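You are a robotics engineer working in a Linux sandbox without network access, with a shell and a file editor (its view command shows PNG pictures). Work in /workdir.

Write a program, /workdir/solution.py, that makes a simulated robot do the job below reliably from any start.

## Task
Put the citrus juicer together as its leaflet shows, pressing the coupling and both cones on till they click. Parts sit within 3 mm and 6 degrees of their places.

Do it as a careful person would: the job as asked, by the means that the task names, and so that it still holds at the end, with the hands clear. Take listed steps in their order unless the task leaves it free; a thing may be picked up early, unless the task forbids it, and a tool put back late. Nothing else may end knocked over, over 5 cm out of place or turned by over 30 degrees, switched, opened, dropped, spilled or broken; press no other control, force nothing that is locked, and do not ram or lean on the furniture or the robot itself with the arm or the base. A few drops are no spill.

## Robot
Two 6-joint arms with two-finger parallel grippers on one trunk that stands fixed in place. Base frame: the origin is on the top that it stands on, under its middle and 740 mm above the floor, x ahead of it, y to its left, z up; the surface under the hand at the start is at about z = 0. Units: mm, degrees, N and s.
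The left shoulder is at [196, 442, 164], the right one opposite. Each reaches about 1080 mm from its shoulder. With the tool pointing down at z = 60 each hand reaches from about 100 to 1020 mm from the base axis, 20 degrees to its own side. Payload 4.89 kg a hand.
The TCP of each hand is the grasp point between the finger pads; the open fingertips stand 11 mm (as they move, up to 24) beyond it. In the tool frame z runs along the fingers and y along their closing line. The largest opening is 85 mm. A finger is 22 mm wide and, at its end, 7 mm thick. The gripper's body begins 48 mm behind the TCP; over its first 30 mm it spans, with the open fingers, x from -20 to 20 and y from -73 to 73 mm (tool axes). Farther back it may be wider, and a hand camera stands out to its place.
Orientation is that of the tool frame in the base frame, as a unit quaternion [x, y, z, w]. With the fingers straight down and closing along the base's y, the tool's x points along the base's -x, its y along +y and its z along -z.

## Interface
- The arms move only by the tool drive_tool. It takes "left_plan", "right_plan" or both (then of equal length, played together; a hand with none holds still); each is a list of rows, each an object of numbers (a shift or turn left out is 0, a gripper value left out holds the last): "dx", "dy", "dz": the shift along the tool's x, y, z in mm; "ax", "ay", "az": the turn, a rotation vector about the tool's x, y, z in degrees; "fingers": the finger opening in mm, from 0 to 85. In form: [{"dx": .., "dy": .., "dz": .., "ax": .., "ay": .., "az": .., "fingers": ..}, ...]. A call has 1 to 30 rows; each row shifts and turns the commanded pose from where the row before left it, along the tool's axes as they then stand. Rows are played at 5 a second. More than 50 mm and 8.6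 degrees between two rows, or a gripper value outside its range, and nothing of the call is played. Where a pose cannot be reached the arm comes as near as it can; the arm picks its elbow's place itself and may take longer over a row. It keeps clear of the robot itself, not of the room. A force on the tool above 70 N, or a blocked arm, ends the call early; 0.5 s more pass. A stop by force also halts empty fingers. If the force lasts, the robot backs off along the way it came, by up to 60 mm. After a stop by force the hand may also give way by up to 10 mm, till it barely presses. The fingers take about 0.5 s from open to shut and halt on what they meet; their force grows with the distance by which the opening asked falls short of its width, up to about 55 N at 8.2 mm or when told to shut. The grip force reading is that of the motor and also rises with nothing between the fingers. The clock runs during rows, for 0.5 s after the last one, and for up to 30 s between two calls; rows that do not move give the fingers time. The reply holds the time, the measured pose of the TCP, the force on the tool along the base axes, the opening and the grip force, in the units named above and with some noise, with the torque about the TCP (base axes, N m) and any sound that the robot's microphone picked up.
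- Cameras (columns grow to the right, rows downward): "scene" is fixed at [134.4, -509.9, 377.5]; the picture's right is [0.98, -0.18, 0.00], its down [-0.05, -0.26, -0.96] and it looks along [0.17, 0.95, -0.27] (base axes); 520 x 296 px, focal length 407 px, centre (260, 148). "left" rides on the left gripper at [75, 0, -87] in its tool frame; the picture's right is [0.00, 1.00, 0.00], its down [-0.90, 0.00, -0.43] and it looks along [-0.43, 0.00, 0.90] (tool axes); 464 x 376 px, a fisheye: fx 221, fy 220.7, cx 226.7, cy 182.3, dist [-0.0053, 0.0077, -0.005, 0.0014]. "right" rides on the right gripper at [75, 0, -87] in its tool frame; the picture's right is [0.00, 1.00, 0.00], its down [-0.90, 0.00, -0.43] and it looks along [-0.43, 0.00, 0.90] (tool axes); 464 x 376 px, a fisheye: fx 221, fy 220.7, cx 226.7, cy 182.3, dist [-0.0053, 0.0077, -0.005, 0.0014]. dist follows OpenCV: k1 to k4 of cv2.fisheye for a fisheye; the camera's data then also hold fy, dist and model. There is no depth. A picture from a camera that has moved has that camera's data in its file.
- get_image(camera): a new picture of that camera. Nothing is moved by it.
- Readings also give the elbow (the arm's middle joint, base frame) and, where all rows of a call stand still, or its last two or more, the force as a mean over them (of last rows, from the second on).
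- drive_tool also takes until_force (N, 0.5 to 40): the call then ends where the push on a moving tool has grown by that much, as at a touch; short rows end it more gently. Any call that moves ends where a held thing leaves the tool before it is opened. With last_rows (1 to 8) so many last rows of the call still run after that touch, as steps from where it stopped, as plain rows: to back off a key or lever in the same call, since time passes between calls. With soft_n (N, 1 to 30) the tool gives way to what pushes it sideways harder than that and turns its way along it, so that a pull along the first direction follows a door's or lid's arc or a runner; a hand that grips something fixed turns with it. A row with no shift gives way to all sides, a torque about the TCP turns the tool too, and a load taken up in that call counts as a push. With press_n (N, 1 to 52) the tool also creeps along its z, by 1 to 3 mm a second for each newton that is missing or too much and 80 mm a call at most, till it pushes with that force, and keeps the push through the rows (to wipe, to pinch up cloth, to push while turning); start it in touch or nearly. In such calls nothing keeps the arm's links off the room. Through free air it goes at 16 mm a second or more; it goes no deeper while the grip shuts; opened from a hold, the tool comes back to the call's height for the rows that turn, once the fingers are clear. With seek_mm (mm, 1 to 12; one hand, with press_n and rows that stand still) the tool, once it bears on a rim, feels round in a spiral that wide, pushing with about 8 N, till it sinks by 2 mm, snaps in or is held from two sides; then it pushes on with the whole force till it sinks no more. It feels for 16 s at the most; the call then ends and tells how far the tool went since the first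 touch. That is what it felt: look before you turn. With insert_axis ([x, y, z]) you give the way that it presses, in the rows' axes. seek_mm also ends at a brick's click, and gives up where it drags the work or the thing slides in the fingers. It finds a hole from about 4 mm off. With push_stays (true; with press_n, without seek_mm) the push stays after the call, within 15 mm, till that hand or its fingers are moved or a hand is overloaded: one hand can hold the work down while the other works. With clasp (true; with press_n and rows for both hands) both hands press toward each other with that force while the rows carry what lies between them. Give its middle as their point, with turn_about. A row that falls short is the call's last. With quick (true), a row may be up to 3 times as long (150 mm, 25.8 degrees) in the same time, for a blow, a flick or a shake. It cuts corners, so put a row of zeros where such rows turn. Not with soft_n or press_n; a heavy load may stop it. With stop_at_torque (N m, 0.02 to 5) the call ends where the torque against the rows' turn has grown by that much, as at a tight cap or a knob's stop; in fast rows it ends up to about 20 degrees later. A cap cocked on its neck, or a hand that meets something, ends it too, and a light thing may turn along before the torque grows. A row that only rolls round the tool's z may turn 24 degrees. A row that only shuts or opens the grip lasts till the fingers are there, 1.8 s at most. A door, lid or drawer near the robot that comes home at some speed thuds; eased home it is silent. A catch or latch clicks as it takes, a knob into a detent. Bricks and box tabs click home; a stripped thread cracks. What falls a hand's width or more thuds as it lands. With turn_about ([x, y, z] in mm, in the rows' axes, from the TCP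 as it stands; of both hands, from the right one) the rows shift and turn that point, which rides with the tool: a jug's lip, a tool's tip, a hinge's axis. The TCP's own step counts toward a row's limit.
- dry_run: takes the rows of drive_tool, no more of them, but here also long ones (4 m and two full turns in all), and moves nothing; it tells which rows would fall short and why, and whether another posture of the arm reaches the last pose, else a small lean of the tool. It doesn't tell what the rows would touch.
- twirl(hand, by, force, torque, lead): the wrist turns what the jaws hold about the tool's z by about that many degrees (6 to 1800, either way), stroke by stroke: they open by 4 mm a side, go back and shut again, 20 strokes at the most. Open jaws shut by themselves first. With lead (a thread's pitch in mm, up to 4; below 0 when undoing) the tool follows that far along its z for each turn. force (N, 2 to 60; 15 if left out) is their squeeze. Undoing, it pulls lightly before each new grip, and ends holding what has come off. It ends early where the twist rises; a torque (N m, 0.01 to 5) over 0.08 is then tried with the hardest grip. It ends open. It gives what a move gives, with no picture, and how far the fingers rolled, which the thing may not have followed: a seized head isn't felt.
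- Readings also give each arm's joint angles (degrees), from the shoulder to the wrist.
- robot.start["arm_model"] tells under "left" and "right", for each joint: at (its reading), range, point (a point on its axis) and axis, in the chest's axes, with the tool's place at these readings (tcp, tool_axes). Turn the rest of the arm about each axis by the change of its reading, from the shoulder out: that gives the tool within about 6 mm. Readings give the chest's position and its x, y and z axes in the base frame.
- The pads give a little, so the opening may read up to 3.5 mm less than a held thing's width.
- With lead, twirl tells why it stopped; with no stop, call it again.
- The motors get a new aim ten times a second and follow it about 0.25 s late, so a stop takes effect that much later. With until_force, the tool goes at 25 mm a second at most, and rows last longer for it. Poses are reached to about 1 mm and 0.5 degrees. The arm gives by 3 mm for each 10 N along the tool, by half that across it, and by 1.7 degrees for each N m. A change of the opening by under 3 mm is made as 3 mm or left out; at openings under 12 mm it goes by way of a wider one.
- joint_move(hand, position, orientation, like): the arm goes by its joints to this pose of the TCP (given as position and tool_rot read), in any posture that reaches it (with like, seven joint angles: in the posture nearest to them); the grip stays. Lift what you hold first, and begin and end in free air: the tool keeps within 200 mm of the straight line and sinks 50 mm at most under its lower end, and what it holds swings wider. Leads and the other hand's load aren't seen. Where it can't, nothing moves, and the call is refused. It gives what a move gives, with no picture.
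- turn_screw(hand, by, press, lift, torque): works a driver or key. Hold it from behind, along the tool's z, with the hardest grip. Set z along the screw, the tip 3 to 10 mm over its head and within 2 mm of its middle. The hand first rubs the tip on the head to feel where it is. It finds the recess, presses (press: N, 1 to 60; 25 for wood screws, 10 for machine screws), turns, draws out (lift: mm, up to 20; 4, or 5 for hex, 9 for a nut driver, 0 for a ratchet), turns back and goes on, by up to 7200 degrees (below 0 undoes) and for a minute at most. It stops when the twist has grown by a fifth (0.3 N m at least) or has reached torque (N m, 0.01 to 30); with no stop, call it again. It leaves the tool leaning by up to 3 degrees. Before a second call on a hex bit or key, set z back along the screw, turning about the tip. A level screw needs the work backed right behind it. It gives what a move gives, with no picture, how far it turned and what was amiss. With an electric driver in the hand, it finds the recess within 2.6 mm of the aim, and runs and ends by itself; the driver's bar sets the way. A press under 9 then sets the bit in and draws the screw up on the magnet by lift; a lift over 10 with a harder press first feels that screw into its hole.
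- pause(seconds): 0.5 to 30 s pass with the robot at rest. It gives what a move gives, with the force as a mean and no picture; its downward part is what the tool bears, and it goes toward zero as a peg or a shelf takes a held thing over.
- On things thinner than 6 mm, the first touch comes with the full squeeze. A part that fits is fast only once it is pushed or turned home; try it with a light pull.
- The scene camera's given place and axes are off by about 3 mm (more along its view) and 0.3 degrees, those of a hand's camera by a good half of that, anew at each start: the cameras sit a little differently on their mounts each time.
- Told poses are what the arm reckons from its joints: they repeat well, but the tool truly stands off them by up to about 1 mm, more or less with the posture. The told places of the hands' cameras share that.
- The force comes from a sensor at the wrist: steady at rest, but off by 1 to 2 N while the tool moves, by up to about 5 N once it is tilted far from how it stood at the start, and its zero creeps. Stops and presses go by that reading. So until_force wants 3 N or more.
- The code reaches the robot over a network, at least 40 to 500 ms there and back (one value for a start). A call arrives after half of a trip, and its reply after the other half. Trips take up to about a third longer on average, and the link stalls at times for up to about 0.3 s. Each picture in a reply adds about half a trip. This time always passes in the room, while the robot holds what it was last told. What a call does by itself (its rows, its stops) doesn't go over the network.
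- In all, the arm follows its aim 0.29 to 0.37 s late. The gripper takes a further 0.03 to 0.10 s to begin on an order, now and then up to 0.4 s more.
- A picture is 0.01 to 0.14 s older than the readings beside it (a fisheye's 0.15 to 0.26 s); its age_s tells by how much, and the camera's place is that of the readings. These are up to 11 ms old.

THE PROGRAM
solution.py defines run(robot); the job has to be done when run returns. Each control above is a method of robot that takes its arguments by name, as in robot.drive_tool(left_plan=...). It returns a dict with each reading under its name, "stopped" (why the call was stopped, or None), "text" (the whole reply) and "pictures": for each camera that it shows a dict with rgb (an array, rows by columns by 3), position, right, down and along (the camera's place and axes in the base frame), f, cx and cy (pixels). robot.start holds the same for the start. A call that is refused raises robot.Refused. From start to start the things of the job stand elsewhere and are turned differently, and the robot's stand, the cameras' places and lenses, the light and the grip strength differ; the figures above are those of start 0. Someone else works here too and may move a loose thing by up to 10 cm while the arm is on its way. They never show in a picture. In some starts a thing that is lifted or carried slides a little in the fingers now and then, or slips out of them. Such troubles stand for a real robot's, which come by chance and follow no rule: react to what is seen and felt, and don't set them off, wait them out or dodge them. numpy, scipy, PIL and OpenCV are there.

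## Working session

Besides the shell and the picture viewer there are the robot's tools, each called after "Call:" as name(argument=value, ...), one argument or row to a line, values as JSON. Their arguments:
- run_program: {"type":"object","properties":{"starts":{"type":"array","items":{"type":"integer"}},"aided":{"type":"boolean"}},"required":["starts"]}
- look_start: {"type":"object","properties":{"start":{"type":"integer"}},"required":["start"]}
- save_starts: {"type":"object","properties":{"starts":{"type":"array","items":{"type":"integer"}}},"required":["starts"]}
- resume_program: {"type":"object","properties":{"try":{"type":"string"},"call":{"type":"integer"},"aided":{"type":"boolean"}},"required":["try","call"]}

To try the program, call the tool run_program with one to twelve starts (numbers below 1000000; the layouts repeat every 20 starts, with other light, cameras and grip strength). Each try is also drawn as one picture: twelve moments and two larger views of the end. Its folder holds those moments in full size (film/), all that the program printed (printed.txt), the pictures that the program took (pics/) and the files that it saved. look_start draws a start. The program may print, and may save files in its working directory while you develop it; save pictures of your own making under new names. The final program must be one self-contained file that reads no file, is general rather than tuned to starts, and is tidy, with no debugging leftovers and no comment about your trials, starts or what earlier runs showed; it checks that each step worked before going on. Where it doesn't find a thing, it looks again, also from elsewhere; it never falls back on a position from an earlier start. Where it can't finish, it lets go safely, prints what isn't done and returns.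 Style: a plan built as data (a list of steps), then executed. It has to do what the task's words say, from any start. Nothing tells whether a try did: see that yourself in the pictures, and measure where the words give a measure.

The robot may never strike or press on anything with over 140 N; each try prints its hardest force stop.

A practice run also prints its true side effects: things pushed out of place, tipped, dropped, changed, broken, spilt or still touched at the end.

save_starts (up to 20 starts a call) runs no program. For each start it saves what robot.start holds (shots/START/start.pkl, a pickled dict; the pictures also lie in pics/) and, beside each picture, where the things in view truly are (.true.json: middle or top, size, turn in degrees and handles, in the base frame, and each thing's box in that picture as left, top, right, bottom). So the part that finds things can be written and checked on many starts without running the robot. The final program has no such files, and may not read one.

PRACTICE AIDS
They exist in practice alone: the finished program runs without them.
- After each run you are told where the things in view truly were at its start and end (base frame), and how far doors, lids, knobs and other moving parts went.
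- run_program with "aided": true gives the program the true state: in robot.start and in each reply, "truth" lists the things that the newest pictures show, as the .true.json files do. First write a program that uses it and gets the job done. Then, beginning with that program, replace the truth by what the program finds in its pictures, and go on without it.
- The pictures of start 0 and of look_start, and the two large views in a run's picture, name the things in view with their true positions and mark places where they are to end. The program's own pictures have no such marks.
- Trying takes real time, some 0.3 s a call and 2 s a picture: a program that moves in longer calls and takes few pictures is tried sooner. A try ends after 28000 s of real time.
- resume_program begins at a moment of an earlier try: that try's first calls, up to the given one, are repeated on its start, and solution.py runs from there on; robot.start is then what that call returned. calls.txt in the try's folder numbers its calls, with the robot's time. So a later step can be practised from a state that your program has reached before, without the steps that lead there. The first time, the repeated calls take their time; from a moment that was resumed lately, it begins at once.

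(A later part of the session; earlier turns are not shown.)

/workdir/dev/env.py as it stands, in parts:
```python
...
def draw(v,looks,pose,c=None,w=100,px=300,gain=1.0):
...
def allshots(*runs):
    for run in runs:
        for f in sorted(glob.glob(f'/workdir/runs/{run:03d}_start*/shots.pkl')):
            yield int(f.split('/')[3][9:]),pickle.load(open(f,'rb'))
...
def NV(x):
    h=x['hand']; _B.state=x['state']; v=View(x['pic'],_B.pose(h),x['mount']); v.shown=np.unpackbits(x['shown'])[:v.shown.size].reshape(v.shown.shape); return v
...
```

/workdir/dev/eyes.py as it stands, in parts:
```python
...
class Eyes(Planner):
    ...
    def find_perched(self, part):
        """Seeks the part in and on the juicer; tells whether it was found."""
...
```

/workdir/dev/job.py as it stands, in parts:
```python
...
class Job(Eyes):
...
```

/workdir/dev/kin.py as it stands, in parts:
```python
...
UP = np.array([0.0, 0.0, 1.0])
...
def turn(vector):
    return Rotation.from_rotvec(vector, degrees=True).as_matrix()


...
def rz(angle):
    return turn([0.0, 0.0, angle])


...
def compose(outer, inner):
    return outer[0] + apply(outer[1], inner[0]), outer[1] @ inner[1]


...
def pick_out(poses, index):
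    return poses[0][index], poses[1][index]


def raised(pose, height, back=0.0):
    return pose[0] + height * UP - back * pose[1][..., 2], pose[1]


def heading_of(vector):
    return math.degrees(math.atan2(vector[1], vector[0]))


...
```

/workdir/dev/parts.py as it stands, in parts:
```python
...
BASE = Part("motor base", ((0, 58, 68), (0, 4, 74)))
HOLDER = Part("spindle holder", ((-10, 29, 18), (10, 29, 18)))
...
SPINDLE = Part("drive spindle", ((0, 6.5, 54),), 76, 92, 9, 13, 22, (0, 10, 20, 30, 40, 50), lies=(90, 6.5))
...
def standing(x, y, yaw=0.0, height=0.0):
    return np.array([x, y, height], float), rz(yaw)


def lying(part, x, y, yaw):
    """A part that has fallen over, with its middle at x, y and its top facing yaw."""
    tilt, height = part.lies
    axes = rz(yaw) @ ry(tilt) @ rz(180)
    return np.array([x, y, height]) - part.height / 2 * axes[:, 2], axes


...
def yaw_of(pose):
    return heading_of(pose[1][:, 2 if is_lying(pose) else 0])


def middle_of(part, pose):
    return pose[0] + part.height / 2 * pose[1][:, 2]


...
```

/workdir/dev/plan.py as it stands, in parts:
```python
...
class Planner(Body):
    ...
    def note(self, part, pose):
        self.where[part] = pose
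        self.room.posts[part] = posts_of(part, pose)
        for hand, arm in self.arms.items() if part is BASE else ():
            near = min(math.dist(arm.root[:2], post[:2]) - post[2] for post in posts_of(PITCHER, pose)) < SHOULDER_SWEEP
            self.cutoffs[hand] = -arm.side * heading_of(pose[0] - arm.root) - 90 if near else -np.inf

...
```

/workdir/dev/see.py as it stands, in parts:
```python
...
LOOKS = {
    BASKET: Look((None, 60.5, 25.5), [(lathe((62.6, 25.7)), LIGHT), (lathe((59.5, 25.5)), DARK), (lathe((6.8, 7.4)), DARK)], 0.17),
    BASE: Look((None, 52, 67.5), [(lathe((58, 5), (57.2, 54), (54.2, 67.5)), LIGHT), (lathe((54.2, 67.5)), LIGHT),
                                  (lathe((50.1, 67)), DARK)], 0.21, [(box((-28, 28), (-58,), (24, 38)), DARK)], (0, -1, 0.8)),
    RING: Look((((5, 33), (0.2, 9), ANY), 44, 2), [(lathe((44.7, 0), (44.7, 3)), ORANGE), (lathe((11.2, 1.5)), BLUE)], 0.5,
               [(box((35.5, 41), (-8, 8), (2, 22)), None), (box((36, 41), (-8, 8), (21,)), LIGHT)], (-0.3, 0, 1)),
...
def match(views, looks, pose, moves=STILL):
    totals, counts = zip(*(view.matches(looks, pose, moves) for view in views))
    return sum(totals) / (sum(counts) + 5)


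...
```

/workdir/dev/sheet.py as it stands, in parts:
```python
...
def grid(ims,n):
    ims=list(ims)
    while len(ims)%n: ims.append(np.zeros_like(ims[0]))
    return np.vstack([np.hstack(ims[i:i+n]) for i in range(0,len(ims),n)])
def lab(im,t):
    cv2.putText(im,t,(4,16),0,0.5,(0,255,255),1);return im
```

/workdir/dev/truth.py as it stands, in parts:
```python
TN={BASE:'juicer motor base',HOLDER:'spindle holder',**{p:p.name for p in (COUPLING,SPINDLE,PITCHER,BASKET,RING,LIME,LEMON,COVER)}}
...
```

```bash
cd /workdir && for s in 200 201 202 203 204 206 207 208; do echo "=== $s"; grep -E "DROP|find_perched|Trying|TROUBLE|Error|DONE|STOPPED|File" runs/030_start$s/log.txt | cut -c1-190 | uniq | awk 'NR<=14 || /TROUBLE|DONE|Error/'; done
```

```text
=== 200
   0  DROPS ['pulp control ring', 'drive spindle', 'lime cone']
 212   DROPPED drive spindle [-6. -0. 63.]
Trying again: dropped.
 230     find_perched drive spindle False 0.71 at [343.6 290.4 167. ] yaw 129 ERR [-24.4 -20.6 160.5] yaw -135 tilt 90 z-axis [0. 0. 1.] TRUE [368.0, 311.0, 69.0] 90
Trying again: the drive spindle isn't to be seen.
TROUBLE all tries have failed
=== 201
   0  DROPS ['drive spindle', 'pulp control ring', 'lime cone']
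 194   DROPPED drive spindle [-20.  13.  62.]
Trying again: dropped.
 218     find_perched drive spindle False 0.76 at [388.8 140.4 164.8] yaw 106 ERR [-0.2  0.4 75.8] yaw -169 tilt 0 z-axis [0.   0.01 1.  ] TRUE [389.0, 140.0, 89.0] 0
Trying again: the drive spindle isn't to be seen.
 346     find_perched drive spindle True 0.35 at [291.7   2.5 130.8] yaw 21 lying ERR [ -97.3 -137.5   41.8] yaw 106 tilt 0 z-axis [0.8  0.31 0.51] TRUE [389.0, 140.0, 89.0] 0
Trying again: the drive spindle isn't to be seen.
TROUBLE all tries have failed
=== 202
   0  DROPS ['lemon cone', 'pulp control ring', 'juice pitcher']
 232   DROPPED juice pitcher [ 20.   8. 111.]
Trying again: dropped.
 253     find_perched juice pitcher False 0.88 at [414.   53.5 203.8] yaw -56 ERR [ 19.3   7.3 111.8] yaw -67 tilt 0 z-axis [-0.01  0.    1.  ] TRUE [404.0, 48.0, 92.0] 0
Trying again: the juice pitcher isn't to be seen.
 331     find_perched juice pitcher False 0.88 at [414.   53.5 203.8] yaw -56 ERR [ 19.3   7.3 111.8] yaw -67 tilt 0 z-axis [-0.01  0.    1.  ] TRUE [404.0, 48.0, 92.0] 0
Trying again: the juice pitcher isn't to be seen.
 430     find_perched juice pitcher False 0.88 at [414.   53.5 203.8] yaw -56 ERR [ 19.3   7.3 111.8] yaw -67 tilt 0 z-axis [-0.01  0.    1.  ] TRUE [404.0, 48.0, 92.0] 0
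Trying again: the juice pitcher isn't to be seen.
 508     find_perched juice pitcher False 0.88 at [414.   53.5 203.8] yaw -56 ERR [ 19.3   7.3 111.8] yaw -67 tilt 0 z-axis [-0.01  0.    1.  ] TRUE [404.0, 48.0, 92.0] 0
Trying again: the juice pitcher isn't to be seen.
 625     find_perched juice pitcher False 0.88 at [414.   53.5 203.8] yaw -56 ERR [ 19.3   7.3 111.8] yaw -67 tilt 0 z-axis [-0.01  0.    1.  ] TRUE [404.0, 48.0, 92.0] 0
Trying again: the juice pitcher isn't to be seen.
 730     find_perched juice pitcher False 0.88 at [414.   53.5 203.8] yaw -56 ERR [ 19.3   7.3 111.8] yaw -67 tilt 0 z-axis [-0.01  0.    1.  ] TRUE [404.0, 48.0, 92.0] 0
TROUBLE all tries have failed
=== 203
   0  DROPS ['pulp control ring', 'dust cover', 'pulp basket']
 190    STOPPED stopped in row 4 (left hand): the held thing left the tool; the commanded pose is now the measured one
Trying again: the left arm didn't get through.
 359   DROPPED pulp basket [-13. -11.  47.]
Trying again: dropped.
 383     find_perched pulp basket False 0.92 at [202.2 344.4 166.1] yaw 120 ERR [ 1.2  1.4 25.1] yaw 134 tilt 8 z-axis [0. 0. 1.] TRUE [201.0, 343.0, 141.0] 8
Trying again: the pulp basket isn't to be seen.
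 512     find_perched pulp basket False 0.92 at [202.2 344.4 166.1] yaw 120 ERR [ 1.2  1.4 25.1] yaw 134 tilt 8 z-axis [0. 0. 1.] TRUE [201.0, 343.0, 141.0] 8
Trying again: the pulp basket isn't to be seen.
 634     find_perched pulp basket False 0.92 at [202.2 344.4 166.1] yaw 120 ERR [ 1.2  1.4 25.1] yaw 134 tilt 8 z-axis [0. 0. 1.] TRUE [201.0, 343.0, 141.0] 8
Trying again: the pulp basket isn't to be seen.
 737     find_perched pulp basket False 0.92 at [202.2 344.4 166.1] yaw 120 ERR [ 1.2  1.4 25.1] yaw 134 tilt 8 z-axis [0. 0. 1.] TRUE [201.0, 343.0, 141.0] 8
Trying again: the pulp basket isn't to be seen.
 848     find_perched pulp basket True 0.92 at [200.4 342.9 141.6] yaw 46 ERR [-0.6 -0.1  0.6] yaw 60 tilt 8 z-axis [-0.09 -0.09  0.99] TRUE [201.0, 343.0, 141.0] 8
TROUBLE all tries have failed
=== 204
   0  DROPS ['dust cover', 'lime cone', 'pulp basket']
Trying again: the juice pitcher sits askew.
 343   DROPPED pulp basket [ -3. -10.  48.]
Trying again: dropped.
 365     find_perched pulp basket False 0.9 at [404.7 262.5 167. ] yaw 0 ERR [ 5.7  3.5 26. ] yaw 89 tilt 8 z-axis [-0.   -0.01  1.  ] TRUE [399.0, 259.0, 141.0] 8
Trying again: the pulp basket isn't to be seen.
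 459     find_perched pulp basket False 0.9 at [404.7 262.5 167. ] yaw 0 ERR [ 5.7  3.5 26. ] yaw 89 tilt 8 z-axis [-0.   -0.01  1.  ] TRUE [399.0, 259.0, 141.0] 8
Trying again: the pulp basket isn't to be seen.
 554     find_perched pulp basket False 0.9 at [404.7 262.5 167. ] yaw 0 ERR [ 5.7  3.5 26. ] yaw 89 tilt 8 z-axis [-0.   -0.01  1.  ] TRUE [399.0, 259.0, 141.0] 8
Trying again: the pulp basket isn't to be seen.
 658     find_perched pulp basket False 0.9 at [404.7 262.5 167. ] yaw 0 ERR [ 5.7  3.5 26. ] yaw 89 tilt 8 z-axis [-0.   -0.01  1.  ] TRUE [399.0, 259.0, 141.0] 8
Trying again: the pulp basket isn't to be seen.
 758     find_perched pulp basket False 0.9 at [404.7 262.5 167. ] yaw 0 ERR [ 5.7  3.5 26. ] yaw 89 tilt 8 z-axis [-0.   -0.01  1.  ] TRUE [399.0, 259.0, 141.0] 8
Trying again: the pulp basket isn't to be seen.
TROUBLE all tries have failed
=== 206
   0  DROPS ['dust cover', 'pulp basket', 'lime cone']
 310   DROPPED pulp basket [ 5. 31. 72.]
Trying again: dropped.
 335     find_perched pulp basket False 0.9 at [408.2 213.9 190.7] yaw 0 ERR [-20.8 -91.1 177.7] yaw 74 tilt 0 z-axis [-0.  0.  1.] TRUE [429.0, 305.0, 13.0] 0
 486   DROPPED lime cone [ 3. -3. 63.]
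Trying again: dropped.
 511     find_perched lime cone True 0.68 at [405.3 176.8 146.8] yaw 117 ERR [-1.7  3.8  7.8] yaw 54 tilt 42 z-axis [ 0.12 -0.23  0.96] TRUE [407.0, 173.0, 139.0] 42
Trying again: the lime cone didn't go in.
 932   DROPPED dust cover [ -6. -15.  85.]
Trying again: dropped.
 959     find_perched dust cover True 0.83 at [401.1 173.8 162.8] yaw -107 ERR [-0.9 -1.2  0.8] yaw 171 tilt 14 z-axis [0.08 0.27 0.96] TRUE [402.0, 175.0, 162.0] 14
Trying again: the dust cover didn't go in.
DONE
=== 207
   0  DROPS ['juice pitcher', 'lemon cone', 'pulp control ring']
 225   DROPPED juice pitcher [35. 17. 85.]
Trying again: dropped.
 256     find_perched juice pitcher False 0.89 at [176.5 162.2 177.5] yaw -168 ERR [-81.3  67.5 147.5] yaw 109 tilt 0 z-axis [0.   0.01 1.  ] TRUE [259.0, 104.0, 30.0] 0
 420   DROPPED pulp control ring [ 6. -6. 72.]
Trying again: dropped.
 449     find_perched pulp control ring True 0.86 at [141.8 144.2 100.9] yaw -180 ERR [  0.8  -0.8 -20.1] yaw -13 tilt 0 z-axis [-0.03 -0.01 -1.  ] TRUE [141.0, 145.0, 121.0] 0
Trying again: no hand reaches the pulp control ring.
TROUBLE all tries have failed
=== 208
   0  DROPS ['pulp control ring', 'lime cone', 'drive spindle']
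 236   DROPPED drive spindle [-6. -5. 58.]
Trying again: dropped.
 268     find_perched drive spindle False 0.77 at [372.2   5.5 160. ] yaw 98 ERR [ 74.2 -89.5 153.5] yaw -136 tilt 90 z-axis [ 0. -0.  1.] TRUE [298.0, 95.0, 7.0] 90
 549   DROPPED pulp control ring [-12.  -7.  50.]
Trying again: dropped.
 571     find_perched pulp control ring True 0.82 at [365.8   4.9 122.2] yaw -149 ERR [  1.8   0.9 -17.8] yaw 39 tilt 5 z-axis [ 0.04  0.02 -1.  ] TRUE [364.0, 4.0, 140.0] 5
Trying again: no hand reaches the pulp control ring.
TROUBLE all tries have failed
```

```bash
cd /workdir && cat dev/sheet.py; cat > /tmp/p1.py <<'EOF'
exec(open('/workdir/dev/env.py').read())
def cases(*runs):
    for run in runs:
        for s,S in allshots(run):
            grp=[];last=None;seen=set()
            for i,x in enumerate(S+[dict(tag='')]):
                tag=x['tag']
                f=[t for t in tag.split() if t.startswith('fit:')]
                isp='find_perched' in tag
                if isp: grp.append(x)
                if grp and (not isp or len(grp)==3):
                    nm=[t for t in grp[0]['tag'].split() if t.startswith('find_perched')][0].split(':')[1]
                    part=[p for p in TN if nm in p.name.split() and p is not HOLDER][0]
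                    t=grp[-1]['truth'][TN[part]]; key=(part.name,tuple(t['centre']))
                    if key not in seen or ALL: yield run,s,part,grp,t
                    seen.add(key); grp=[]
ALL=False
if __name__=='__main__':
    ims=[]
    for run,s,part,grp,t in cases(*map(int,sys.argv[1:])):
        b=np.array(grp[0]['where'][BASE.name][0])
        if t['centre'][2]<55: continue
        for x in grp[:3]: ims.append(lab(draw(NV(x),[],(np.array([b[0],b[1],t['centre'][2]]),np.eye(3)),w=190,px=250),f"{s} {part.name} t{t['tilt']}"))
    cv2.imwrite('/workdir/v/a.png',grid(ims,6))
EOF
python3 /tmp/p1.py 30
```

```text
import sys,pickle,cv2,numpy as np,glob
sys.path.insert(0,'/workdir/dev')
from und import *
def load(run,n): return pickle.load(open(f'{run}/{n}.pkl','rb'))
def persp(pic,c,w,px=500):
    c=np.array(c,float);d=c-pic['position'];d/=np.linalg.norm(d)
    if abs(d[2])>0.99: u=np.array([0,-1.,0]);u-=d*(u@d)
    else: u=np.cross(d,[0,0,1.])
    u/=np.linalg.norm(u);v=np.cross(d,u)
    im=np.ascontiguousarray(rect(pic,c,u,v,w,w,px/w+1e-6))
    return im
def grid(ims,n):
    ims=list(ims)
    while len(ims)%n: ims.append(np.zeros_like(ims[0]))
    return np.vstack([np.hstack(ims[i:i+n]) for i in range(0,len(ims),n)])
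def lab(im,t):
    cv2.putText(im,t,(4,16),0,0.5,(0,255,255),1);return im
```

View /workdir/v/a.png

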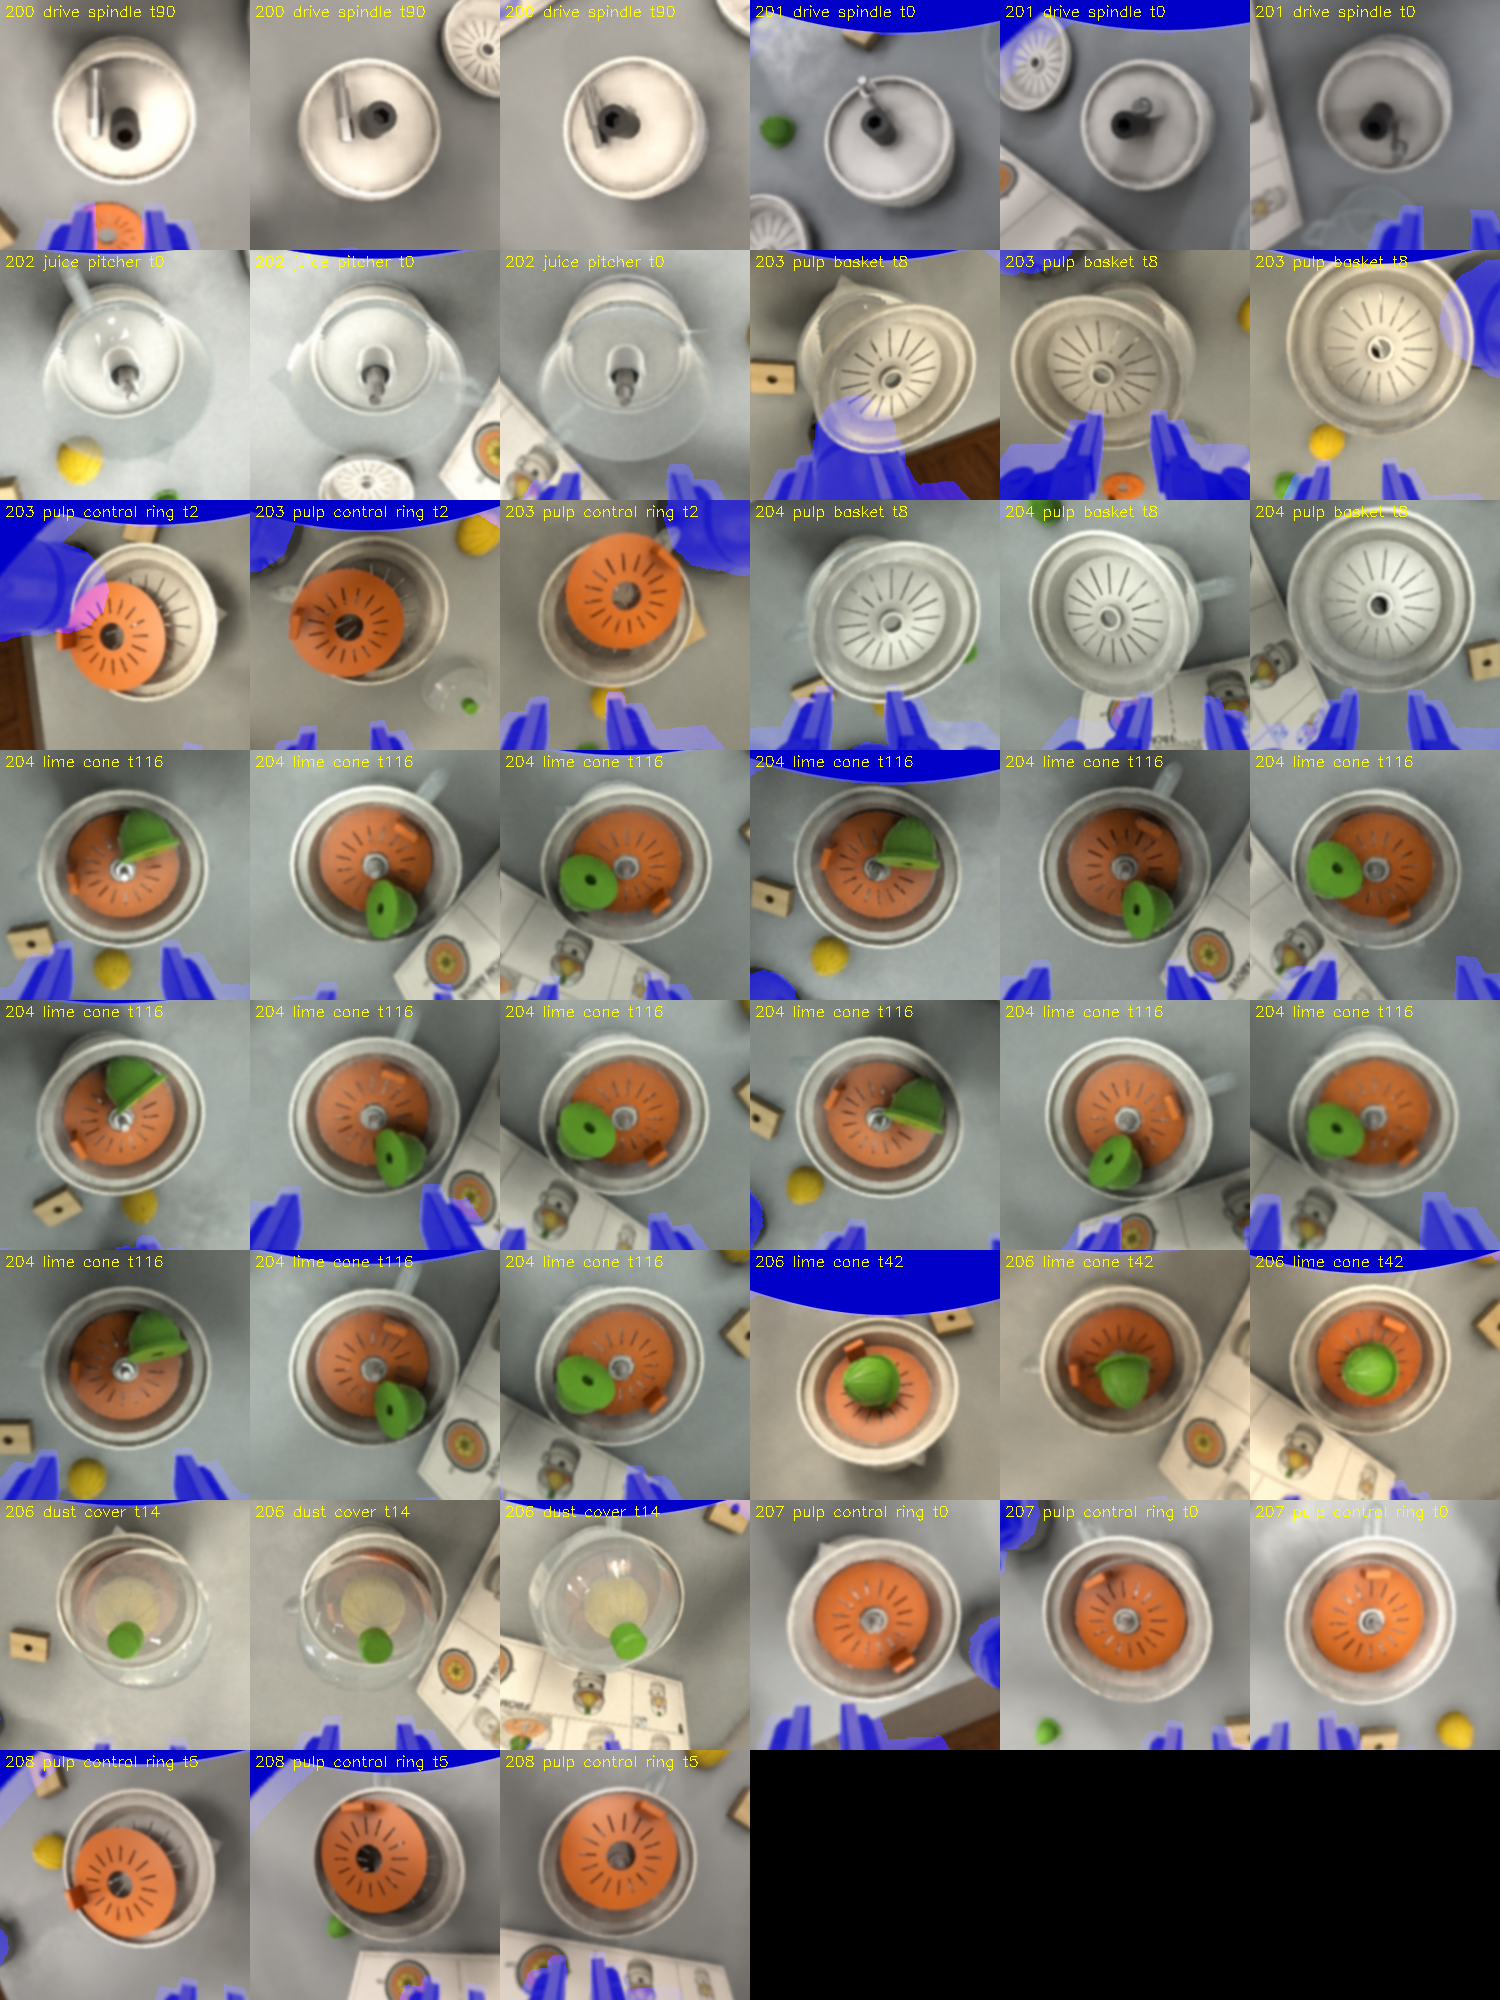

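```bash
cd /workdir && cat > /tmp/p2.py <<'EOF'
__name__='x'; exec(open('/tmp/p1.py').read()); ALL=True
def mkjob(x):
    J=Job(_R); J.fitted=[PARTS[n] for n in x['fitted']]
    for n,p in x['where'].items(): J.note(PARTS[n],p)
    return J
_rf=refine_freely
def refine_freely(part,views,pose):
    r=_rf(part,views,pose); LOG.append((round(r[1],2),middle_of(part,r[0]).round(),round(math.degrees(math.acos(np.clip(r[0][1][2,2],-1,1)))))); return r
runs=[int(a) for a in sys.argv[1].split(',')]; only=sys.argv[2].split(',') if len(sys.argv)>2 else None
cnt={}
for run,s,part,grp,t in cases(*runs):
    if only and not any(o in part.name.split() for o in only): continue
    k=(run,s,part.name); cnt[k]=cnt.get(k,0)+1
    if cnt[k]>2: continue
    J=mkjob(grp[0]); V=[NV(x) for x in grp]; J.look_round=lambda *a:V; LOG=[]; t0=time.time()
    ok=J.find_perched(part)
    print(run,s,part.name,len(V),'true',t['centre'],t['tilt'],t['yaw'],'->',ok,middle_of(part,J.where[part]).round(1) if ok else '',round(yaw_of(J.where[part])) if ok else '','%.0fs'%(time.time()-t0))
    print('     ',*['%.2f %s t%d;'%l for l in sorted(LOG,key=lambda l:-l[0])[:4]],flush=True)
EOF
python3 /tmp/p2.py 30
```

```text
30 200 drive spindle 3 true [368.0, 311.0, 69.0] 90 -96.0 -> False   4s
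      0.18 [370. 271.  81.] t115; 0.17 [333. 304.  66.] t77; 0.16 [356. 303. 107.] t63; 0.15 [346. 304. 111.] t79;
30 201 drive spindle 3 true [389.0, 140.0, 89.0] 0 -85.0 -> False   2s
      0.22 [294. 143. 114.] t93; 0.22 [294. 143. 114.] t94; 0.21 [283. 131. 118.] t96; 0.21 [289. 151. 102.] t94;
30 201 drive spindle 3 true [389.0, 140.0, 89.0] 0 -85.0 -> True [291.7   2.5 130.8] 21 3s
      0.32 [292.   2. 131.] t59; 0.29 [294.  -1. 132.] t73; 0.23 [425. 158.  74.] t122; 0.21 [384. 112.  82.] t45;
30 202 juice pitcher 3 true [404.0, 48.0, 92.0] 0 11.0 -> False   1s
      0.15 [396.  46.  92.] t1;
30 202 juice pitcher 3 true [404.0, 48.0, 92.0] 0 11.0 -> False   1s
      0.14 [396.  46.  92.] t0;
30 203 pulp basket 3 true [201.0, 343.0, 141.0] 8 -14.0 -> False   1s
      0.28 [197. 339. 130.] t3; 0.16 [207. 348. 130.] t2;
30 203 pulp basket 3 true [201.0, 343.0, 141.0] 8 -14.0 -> False   1s
      0.17 [207. 350. 117.] t3;
30 203 pulp control ring 3 true [198.0, 346.0, 143.0] 2 176.0 -> True [196.4 345.6 122.9] -20 8s
      0.82 [197. 346. 143.] t2; 0.82 [197. 345. 123.] t178; 0.82 [196. 346. 123.] t177; 0.82 [197. 346. 123.] t177;
30 204 pulp basket 3 true [399.0, 259.0, 141.0] 8 -89.0 -> False   1s
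      0.30 [398. 258. 136.] t4; 0.23 [401. 265. 114.] t3;
30 204 pulp basket 3 true [399.0, 259.0, 141.0] 8 -89.0 -> False   1s
      0.19 [402. 266. 116.] t2;
30 204 lime cone 3 true [440.0, 254.0, 127.0] 116 68.0 -> True [438.6 253.7 127.1] 10 3s
      0.79 [439. 254. 127.] t115; 0.79 [439. 254. 126.] t118; 0.79 [438. 254. 128.] t113; 0.79 [439. 254. 127.] t115;
30 204 lime cone 3 true [440.0, 253.0, 127.0] 116 68.0 -> True [440.1 252.8 127.9] 11 3s
      0.78 [440. 253. 128.] t115; 0.78 [440. 253. 129.] t113; 0.78 [440. 253. 129.] t113; 0.78 [440. 253. 128.] t115;
30 206 pulp basket 3 true [429.0, 305.0, 13.0] 0 -74.0 -> False   1s
      0.11 [400. 180. 104.] t3;
30 206 lime cone 3 true [407.0, 173.0, 139.0] 42 63.0 -> True [405.3 176.8 146.8] 117 4s
      0.68 [405. 177. 147.] t15; 0.66 [405. 177. 147.] t13; 0.62 [398. 181. 134.] t124; 0.62 [398. 181. 134.] t124;
30 206 dust cover 3 true [402.0, 175.0, 162.0] 14 82.0 -> True [401.1 173.8 162.8] -107 0s
      0.81 [401. 174. 163.] t16; 0.81 [402. 174. 163.] t17; 0.81 [401. 174. 163.] t17; 0.81 [401. 174. 163.] t16;
30 207 juice pitcher 3 true [259.0, 104.0, 30.0] 0 83.0 -> False   1s
      0.12 [148. 146.  98.] t0;
30 207 pulp control ring 3 true [141.0, 145.0, 121.0] 0 -167.0 -> True [141.8 144.2 100.9] -180 7s
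      0.86 [142. 145. 121.] t2; 0.86 [143. 145. 121.] t2; 0.86 [142. 144. 121.] t2; 0.86 [142. 144. 101.] t178;
30 208 drive spindle 3 true [298.0, 95.0, 7.0] 90 -126.0 -> False   3s
      0.31 [513. 107.  55.] t128; 0.29 [490. 102.  83.] t64; 0.26 [506.  98.  76.] t74; 0.16 [401.   1.  79.] t62;
30 208 pulp control ring 3 true [364.0, 4.0, 140.0] 5 172.0 -> True [365.8   4.9 122.2] -149 8s
      0.82 [365.   5. 142.] t2; 0.82 [366.   5. 122.] t178; 0.82 [366.   5. 122.] t178; 0.82 [366.   5. 122.] t178;
```

```bash
cd /workdir && cat > /tmp/p3.py <<'EOF'
__name__='x'; exec(open('/tmp/p1.py').read()); ALL=True
rng=np.random.default_rng(0)
def soft(view,sig):
    v=copy.copy(view); v.fields={}; v.rgb=cv2.GaussianBlur(view.rgb,(0,0),sig); return v
def anneal(views,coarse,looks,pose,pivot,scales,n=500):
    size=max(np.linalg.norm(b-pivot,axis=1).max() for b,_ in looks)
    for sc in scales:
        steps=rng.normal(0,sc,(n,6))*[1,1,1,57/size,57/size,0]; steps[0]=0
        turns=turn(steps[:,3:]); moves=steps[:,:3]+pivot-turns@pivot,turns
        sco=match(coarse if sc>2.5 else views,looks,pose,moves); pose=compose(pose,pick_out(moves,sco.argmax()))
    return pose,sco.max()
if len(sys.argv)>1:
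  runs=[int(a) for a in sys.argv[1].split(',')]; only=sys.argv[2].split(',')
  cnt={}
  for run,s,part,grp,t in cases(*runs):
    if only and not any(o in part.name.split() for o in only): continue
    k=(run,s,part.name); cnt[k]=cnt.get(k,0)+1
    if cnt[k]>3: continue
    V=[NV(x) for x in grp]; b=grp[0]['where'][BASE.name][0]; looks=LOOKS[part].outlines
    if part is SPINDLE: looks=[(q,eval(sys.argv[3])) for q,_ in looks]
    print(run,s,part.name,'true',t['centre'],t['tilt'],t['yaw'])
    for sig in (0.01,2):
        C=[soft(v,sig) for v in V]; t0=time.time()
        if part is SPINDLE: G=[raised(lying(part,*(b+26*rz(a)[:,0])[:2],a+f),62) for a in range(0,360,45) for f in (90,-90)]
        else: G=[standing(b[0],b[1],0,part.seat)]+[standing(*(b+22*rz(a)[:,0])[:2],0,part.seat+20) for a in range(0,360,60)]
        R=[anneal(V,C,looks,g,LOOKS[part].spot[2]*UP if part is not SPINDLE else 27*UP,np.geomspace(10,0.4,12)) for g in G]
        print('    sig',sig,*['%.2f %s t%d y%d;'%(sc,middle_of(part,p).round(),math.degrees(math.acos(min(1,p[1][2,2]))),heading_of(p[1][:,2])) for p,sc in sorted(R,key=lambda r:-r[1])[:4]],'%.0fs'%(time.time()-t0),flush=True)
EOF
(python3 /tmp/p3.py 30 basket,pitcher,lime > /tmp/o1.txt &  python3 /tmp/p3.py 30 spindle DARK > /tmp/o2.txt; python3 /tmp/p3.py 30 spindle None >> /tmp/o2.txt; wait); cat /tmp/o1.txt /tmp/o2.txt; python3 dev/lg.py 30 204 1080 1500 f | cut -c1-150 | head -70
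```

```text
30 202 juice pitcher true [404.0, 48.0, 92.0] 0 11.0
    sig 0.01 0.15 [395.  47.  92.] t2 y125; 0.12 [395.  49.  87.] t9 y-72; 0.11 [392.  44.  91.] t7 y-24; 0.10 [406.  47. 120.] t21 y-175; 4s
    sig 2 0.13 [398.  47.  88.] t11 y179; 0.11 [393.  44.  91.] t8 y-23; 0.11 [393.  44.  91.] t8 y-25; 0.10 [404.  46. 125.] t18 y-175; 4s
30 202 juice pitcher true [404.0, 48.0, 92.0] 0 11.0
    sig 0.01 0.15 [397.  46.  57.] t2 y-176; 0.15 [396.  45.  92.] t1 y-83; 0.09 [386.  34. 100.] t17 y-107; 0.09 [401.  45. 106.] t12 y-128; 4s
    sig 2 0.14 [401.  44.  68.] t10 y134; 0.10 [389.  36.  83.] t4 y135; 0.09 [385.  44.  92.] t4 y-115; 0.09 [404.  49. 110.] t13 y-166; 4s
30 202 juice pitcher true [404.0, 48.0, 92.0] 0 11.0
    sig 0.01 0.16 [396.  45.  93.] t0 y-62; 0.16 [396.  45.  92.] t0 y-59; 0.13 [396.  43.  76.] t3 y30; 0.12 [395.  41.  90.] t6 y82; 4s
    sig 2 0.15 [390.  41.  63.] t12 y15; 0.11 [389.  51. 108.] t12 y-98; 0.11 [390.  52. 108.] t11 y-86; 0.10 [406.  48. 116.] t18 y-172; 4s
30 203 pulp basket true [201.0, 343.0, 141.0] 8 -14.0
    sig 0.01 0.56 [201. 343. 141.] t7 y-136; 0.56 [200. 343. 142.] t7 y-137; 0.19 [202. 348. 121.] t7 y47; 0.18 [202. 348. 120.] t7 y43; 2s
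    sig 2 0.56 [200. 343. 141.] t7 y-137; 0.56 [200. 343. 141.] t7 y-137; 0.56 [200. 343. 141.] t7 y-138; 0.56 [200. 343. 141.] t7 y-135; 2s
30 203 pulp basket true [201.0, 343.0, 141.0] 8 -14.0
    sig 0.01 0.52 [200. 343. 142.] t7 y-138; 0.52 [200. 343. 142.] t6 y-139; 0.52 [200. 343. 142.] t7 y-139; 0.52 [200. 343. 142.] t7 y-137; 2s
    sig 2 0.52 [200. 343. 142.] t7 y-138; 0.52 [200. 343. 142.] t7 y-138; 0.52 [200. 343. 142.] t7 y-139; 0.52 [200. 343. 142.] t7 y-138; 2s
30 203 pulp basket true [201.0, 343.0, 141.0] 8 -14.0
    sig 0.01 0.58 [200. 343. 141.] t7 y-139; 0.58 [200. 343. 141.] t7 y-137; 0.57 [200. 343. 141.] t7 y-140; 0.29 [203. 341. 133.] t13 y-175; 2s
    sig 2 0.58 [200. 343. 141.] t7 y-139; 0.58 [200. 343. 141.] t7 y-140; 0.58 [200. 343. 141.] t7 y-139; 0.57 [200. 343. 141.] t7 y-138; 2s
30 204 pulp basket true [399.0, 259.0, 141.0] 8 -89.0
    sig 0.01 0.64 [398. 259. 142.] t7 y-120; 0.26 [396. 256. 128.] t4 y15; 0.25 [401. 264. 122.] t7 y41; 0.25 [401. 264. 122.] t7 y41; 3s
    sig 2 0.65 [398. 259. 142.] t7 y-121; 0.65 [398. 259. 142.] t7 y-120; 0.65 [398. 259. 142.] t7 y-120; 0.25 [401. 264. 121.] t7 y44; 3s
30 204 pulp basket true [399.0, 259.0, 141.0] 8 -89.0
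    sig 0.01 0.56 [399. 259. 143.] t7 y-117; 0.56 [399. 259. 143.] t7 y-118; 0.21 [400. 265. 125.] t6 y40; 0.21 [400. 265. 125.] t5 y41; 3s
    sig 2 0.56 [399. 259. 142.] t7 y-118; 0.56 [399. 259. 142.] t7 y-116; 0.56 [399. 259. 143.] t7 y-116; 0.56 [399. 259. 143.] t7 y-116; 3s
30 204 pulp basket true [399.0, 259.0, 141.0] 8 -89.0
    sig 0.01 0.66 [399. 258. 143.] t7 y-120; 0.66 [399. 258. 143.] t7 y-123; 0.66 [399. 258. 143.] t7 y-121; 0.66 [399. 258. 143.] t7 y-121; 3s
    sig 2 0.66 [399. 258. 143.] t7 y-122; 0.66 [399. 258. 143.] t7 y-120; 0.66 [399. 258. 143.] t7 y-123; 0.66 [399. 258. 143.] t7 y-122; 3s
30 204 lime cone true [440.0, 254.0, 127.0] 116 68.0
    sig 0.01 0.60 [431. 246. 122.] t64 y-107; 0.59 [430. 246. 126.] t59 y-110; 0.56 [430. 248. 134.] t37 y-109; 0.55 [426. 258. 133.] t52 y136; 1s
    sig 2 0.60 [431. 246. 122.] t65 y-107; 0.60 [431. 246. 122.] t66 y-107; 0.60 [431. 246. 123.] t63 y-107; 0.60 [431. 246. 124.] t61 y-108; 1s
30 204 lime cone true [440.0, 253.0, 127.0] 116 68.0
    sig 0.01 0.58 [428. 257. 128.] t58 y136; 0.58 [428. 258. 129.] t56 y133; 0.57 [432. 244. 133.] t47 y-103; 0.56 [432. 245. 135.] t34 y-107; 1s
    sig 2 0.78 [440. 253. 128.] t116 y10; 0.58 [428. 257. 128.] t58 y134; 0.57 [432. 244. 132.] t48 y-104; 0.57 [432. 244. 132.] t48 y-104; 1s
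30 204 lime cone true [440.0, 253.0, 127.0] 116 68.0
    sig 0.01 0.55 [433. 244. 129.] t51 y-103; 0.54 [431. 249. 141.] t18 y-126; 0.54 [431. 249. 141.] t18 y-134; 0.48 [439. 252. 133.] t40 y14; 1s
    sig 2 0.56 [427. 256. 131.] t60 y141; 0.54 [434. 243. 132.] t34 y-111; 0.25 [383. 285. 114.] t41 y98; 0.25 [382. 285. 114.] t43 y100; 1s
30 206 pulp basket true [429.0, 305.0, 13.0] 0 -74.0
    sig 0.01 0.16 [402. 175.  87.] t29 y109; 0.09 [398. 177. 114.] t15 y52; 0.07 [387. 189. 129.] t18 y-120; 0.07 [378. 177. 143.] t20 y76; 3s
    sig 2 0.16 [402. 175.  87.] t29 y108; 0.08 [399. 183. 137.] t37 y-74; 0.08 [399. 182. 137.] t37 y-74; 0.07 [394. 188. 139.] t25 y-150; 3s
30 206 lime cone true [407.0, 173.0, 139.0] 42 63.0
    sig 0.01 0.82 [406. 173. 140.] t37 y-68; 0.76 [406. 175. 144.] t24 y-64; 0.62 [402. 184. 142.] t15 y101; 0.62 [403. 184. 142.] t13 y90; 1s
    sig 2 0.82 [406. 173. 141.] t35 y-67; 0.82 [406. 173. 141.] t35 y-68; 0.82 [407. 173. 141.] t36 y-66; 0.82 [407. 173. 140.] t37 y-67; 1s
30 207 juice pitcher true [259.0, 104.0, 30.0] 0 83.0
    sig 0.01 0.13 [130. 145.  85.] t9 y-179; 0.13 [130. 145.  84.] t9 y-178; 0.13 [144. 157. 104.] t9 y78; 0.12 [145. 136.  80.] t5 y-58; 4s
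    sig 2 0.13 [146. 160.  95.] t17 y94; 0.13 [150. 134.  78.] t16 y-41; 0.12 [145. 136.  80.] t6 y-58; 0.12 [137. 149.  94.] t13 y-158; 5s
30 200 drive spindle true [368.0, 311.0, 69.0] 90 -96.0
    sig 0.01 0.33 [329. 233.  62.] t48 y-5; 0.32 [329. 234.  60.] t121 y168; 0.30 [394. 274.  67.] t93 y81; 0.30 [355. 294.  85.] t160 y29; 2s
    sig 2 0.34 [347. 288.  82.] t23 y28; 0.34 [350. 287.  80.] t15 y86; 0.32 [352. 291.  90.] t15 y129; 0.30 [349. 291.  90.] t162 y-167; 2s
30 201 drive spindle true [389.0, 140.0, 89.0] 0 -85.0
    sig 0.01 0.37 [363. 123.  64.] t74 y-70; 0.37 [413. 132.  80.] t25 y-142; 0.36 [368. 110.  64.] t76 y109; 0.36 [374. 101.  69.] t101 y124; 2s
    sig 2 0.39 [366. 115.  65.] t66 y101; 0.38 [406. 133.  83.] t26 y-58; 0.38 [411. 132.  79.] t17 y-122; 0.36 [364. 118.  64.] t74 y-67; 2s
30 201 drive spindle true [389.0, 140.0, 89.0] 0 -85.0
    sig 0.01 0.37 [464. 155.  65.] t52 y133; 0.36 [364. 119.  64.] t65 y96; 0.36 [370. 107.  69.] t118 y-67; 0.35 [369. 107.  67.] t55 y112; 2s
    sig 2 0.40 [408. 128.  94.] t13 y85; 0.40 [407. 130.  95.] t19 y121; 0.40 [412. 131.  79.] t17 y-136; 0.40 [412. 132.  80.] t18 y-136; 2s
30 208 drive spindle true [298.0, 95.0, 7.0] 90 -126.0
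    sig 0.01 0.37 [402.  65.  45.] t77 y160; 0.36 [414.  58.  44.] t67 y152; 0.35 [379.  13.  80.] t19 y-143; 0.34 [376.  15.  82.] t23 y-96; 2s
    sig 2 0.37 [401.  65.  44.] t65 y-37; 0.35 [379.  14.  80.] t19 y-143; 0.34 [376.  15.  81.] t22 y-97; 0.32 [373.  11.  91.] t12 y13; 2s
30 200 drive spindle true [368.0, 311.0, 69.0] 90 -96.0
    sig 0.01 0.35 [369. 311.  71.] t79 y174; 0.32 [399. 277.  64.] t60 y89; 0.31 [312. 264.  67.] t93 y126; 0.31 [370. 313.  59.] t107 y-5; 2s
    sig 2 0.35 [369. 311.  71.] t79 y174; 0.31 [372. 315.  71.] t110 y170; 0.30 [335. 244.  64.] t109 y-31; 0.29 [304. 278.  65.] t104 y117; 2s
30 201 drive spindle true [389.0, 140.0, 89.0] 0 -85.0
    sig 0.01 0.34 [365. 115.  63.] t64 y98; 0.33 [367. 110.  64.] t68 y-59; 0.33 [401.  80.  63.] t53 y8; 0.33 [384.  82.  56.] t92 y156; 2s
    sig 2 0.33 [363. 121.  67.] t87 y-68; 0.32 [374.  86.  50.] t103 y-55; 0.32 [470. 143.  33.] t68 y-82; 0.31 [358. 112.  52.] t62 y96; 2s
30 201 drive spindle true [389.0, 140.0, 89.0] 0 -85.0
    sig 0.01 0.33 [472. 128.  26.] t63 y-98; 0.33 [365. 113.  62.] t61 y98; 0.33 [362. 124.  66.] t56 y87; 0.32 [385.  89.  68.] t64 y-21; 2s
    sig 2 0.32 [357. 114.  49.] t60 y93; 0.32 [379.  93.  68.] t117 y-52; 0.31 [366.  99.  50.] t89 y127; 0.30 [385.  81.  51.] t116 y-36; 2s
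30 208 drive spindle true [298.0, 95.0, 7.0] 90 -126.0
    sig 0.01 0.28 [421.  33.  57.] t117 y-47; 0.28 [334. -10.  63.] t75 y-63; 0.28 [326.  -1.  55.] t77 y102; 0.26 [380.  58.  65.] t113 y165; 2s
    sig 2 0.27 [436.  11.  44.] t105 y-90; 0.26 [373.  60.  60.] t114 y167; 0.26 [418.  35.  62.] t135 y-46; 0.26 [354. -40.  54.] t65 y-12; 2s
===== 204
1084 find basket F at [404.7 262.5 167. ] yaw 0 ERR [5.7 3.5 26. ] yaw 89 tilt 8
1084 Trying again: the basket isn't to be seen.
1084 retrieve basket
1084 search basket
1102 find_perched basket F 0.9 at [404.7 262.5 167. ] yaw 0 ERR [5.7 3.5 26. ] yaw 89 tilt 8 z-axis [-0. -0.01 1. ] TRUE [399.0, 259.0, 141.0] 8
1112 find basket F at [404.7 262.5 167. ] yaw 0 ERR [5.7 3.5 26. ] yaw 89 tilt 8
1180 Trying again: the basket isn't to be seen.
1180 retrieve basket
1180 search basket
1198 find_perched basket T 0.8 at [399.5 258.5 142.8] yaw 56 ERR [0.5 -0.5 1.8] yaw 145 tilt 8 z-axis [-0.07 -0.11 0.99] TRUE [399.0, 259.0, 141.0] 8
1198 pick basket
1198 choose left seat lean 8 w 22
1201 grip l 36 -> 35.6 [447.5 245.8 211.5] [0. 0.2 1.4]
1205 track basket T 0.68 at [399.3 257.9 142.8] yaw 56 ERR [0.3 -1.1 1.8] yaw 145 tilt 8
1208 track basket T 0.66 at [399.3 257.7 142.8] yaw 56 ERR [0.3 -1.3 1.8] yaw 145 tilt 8
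1214 grip l 0 -> 22.0 [398.4 256.5 156.7] [0.9 0.7 2.2]
1217 insert basket
1221 track base T 0.56 at [407.8 270.9 37. ] yaw 86 ERR [0.8 -0.1 -0. ] yaw -1
1232 push
1235 sink short 1.9
1236 grip l 30 -> 29.7 [407.5 272.4 134.7] [0.4 0.4 1.4]
1238 check_seat basket
1242 track basket T 0.53 at [408.1 271.7 119. ] yaw 56 ERR [0.1 -0.3 0. ] yaw 146
1242 fit ring
1242 pick ring
1242 choose left seat lean 0 w 6
1244 grip l 20 -> 19.6 [462.8 302.1 198.8] [0.3 -0.2 0.7]
1252 track ring T 0.89 at [224.6 12.9 11.5] yaw 108 ERR [0.6 -1.1 0. ] yaw 0
1256 track ring T 0.88 at [224.6 12.7 11.5] yaw 108 ERR [0.6 -1.3 0. ] yaw 0
1262 grip l 0 -> 5.9 [213. 48.5 39.3] [0.3 0.1 1.5]
1265 insert ring
1269 track basket T 0.51 at [407.9 271.7 119. ] yaw 56 ERR [-0.1 -0.3 0. ] yaw 146
1281 sink short -0.1
1282 grip l 14 -> 14.1 [410.1 309.4 148.4] [0.8 0. 1.6]
1284 check_seat ring
1287 track ring T 0.81 at [407.7 271.7 120.5] yaw 86 ERR [0.7 -0.3 -0.5] yaw 0
1287 fit lime
1287 pick lime
1287 choose right seat lean 0 w 36
1290 grip r 50 -> 49.9 [481.2 -285.4 571.3] [-0.1 0.7 -0.5]
1302 track lime T 0.82 at [255.4 182. 17. ] yaw 0 ERR [-0.6 -0. 0. ] yaw 19
1306 track lime T 0.81 at [255.6 182. 17. ] yaw 0 ERR [-0.4 -0. 0. ] yaw 19
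1311 grip r 0 -> 36.1 [255.5 182. 26.3] [-0.2 0.4 0.2]
1322 grip r 44 -> 44.4 [418.2 291.7 185.2] [-0.4 0.5 0.2]
1322 DROPPED lime [11. 21. 43.]
1322 Trying again: dropped.
1322 put_back lime
1323 grip r 0 -> 0.0 [418.1 291.7 185.2] [-0.4 0.1 0.1]
1325 grip r 44 -> 44.4 [418.1 291.7 185.2] [-0.4 0.5 0. ]
1327 retrieve lime
1327 search lime
1349 find_perched lime T 0.79 at [438.6 253.7 127.1] yaw 10 lying ERR [-1.4 -0.3 112.1] yaw -58 tilt 116 z-axis [0.9 0.15 -0.42] TRUE [440.0, 254.0, 1
1349 pick lime
1349 choose left stage [437. 125. 15.] lean 15 w 44
1355 grip l 58 -> 58.1 [16. 65.7 562.5] [0.6 0.3 1.1]
1365 track lime T 0.66 at [440.2 254.3 127.1] yaw 10 lying ERR [0.2 0.3 112.1] yaw -58 tilt 116
1369 track lime T 0.64 at [439.8 254.2 127.1] yaw 10 lying ERR [-0.2 0.2 112.1] yaw -58 tilt 116
1375 grip l 58 -> 58.1 [435.1 253.4 153.7] [1.2 0.3 1.3]
1375 Trying again: the left arm didn't get through.
1376 retrieve lime
1376 search lime
1391 find_perched lime T 0.78 at [440.1 252.8 127.9] yaw 11 lying ERR [0.1 -0.2 112.9] yaw -57 tilt 116 z-axis [0.89 0.17 -0.43] TRUE [440.0, 253.0, 1
1391 pick lime
1391 choose left stage [445. 123. 15.] lean 35 w 44
1399 track lime T 0.77 at [440.9 252.8 127.9] yaw 11 lying ERR [0.9 -0.2 112.9] yaw -57 tilt 116
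1403 track lime T 0.78 at [440.9 252.7 127.9] yaw 10 lying ERR [0.9 -0.3 112.9] yaw -58 tilt 116
1408 grip l 58 -> 58.1 [440.2 251.7 154.2] [2.2 -0.3 1.8]
1408 Trying again: the left arm didn't get through.
1410 retrieve lime
```

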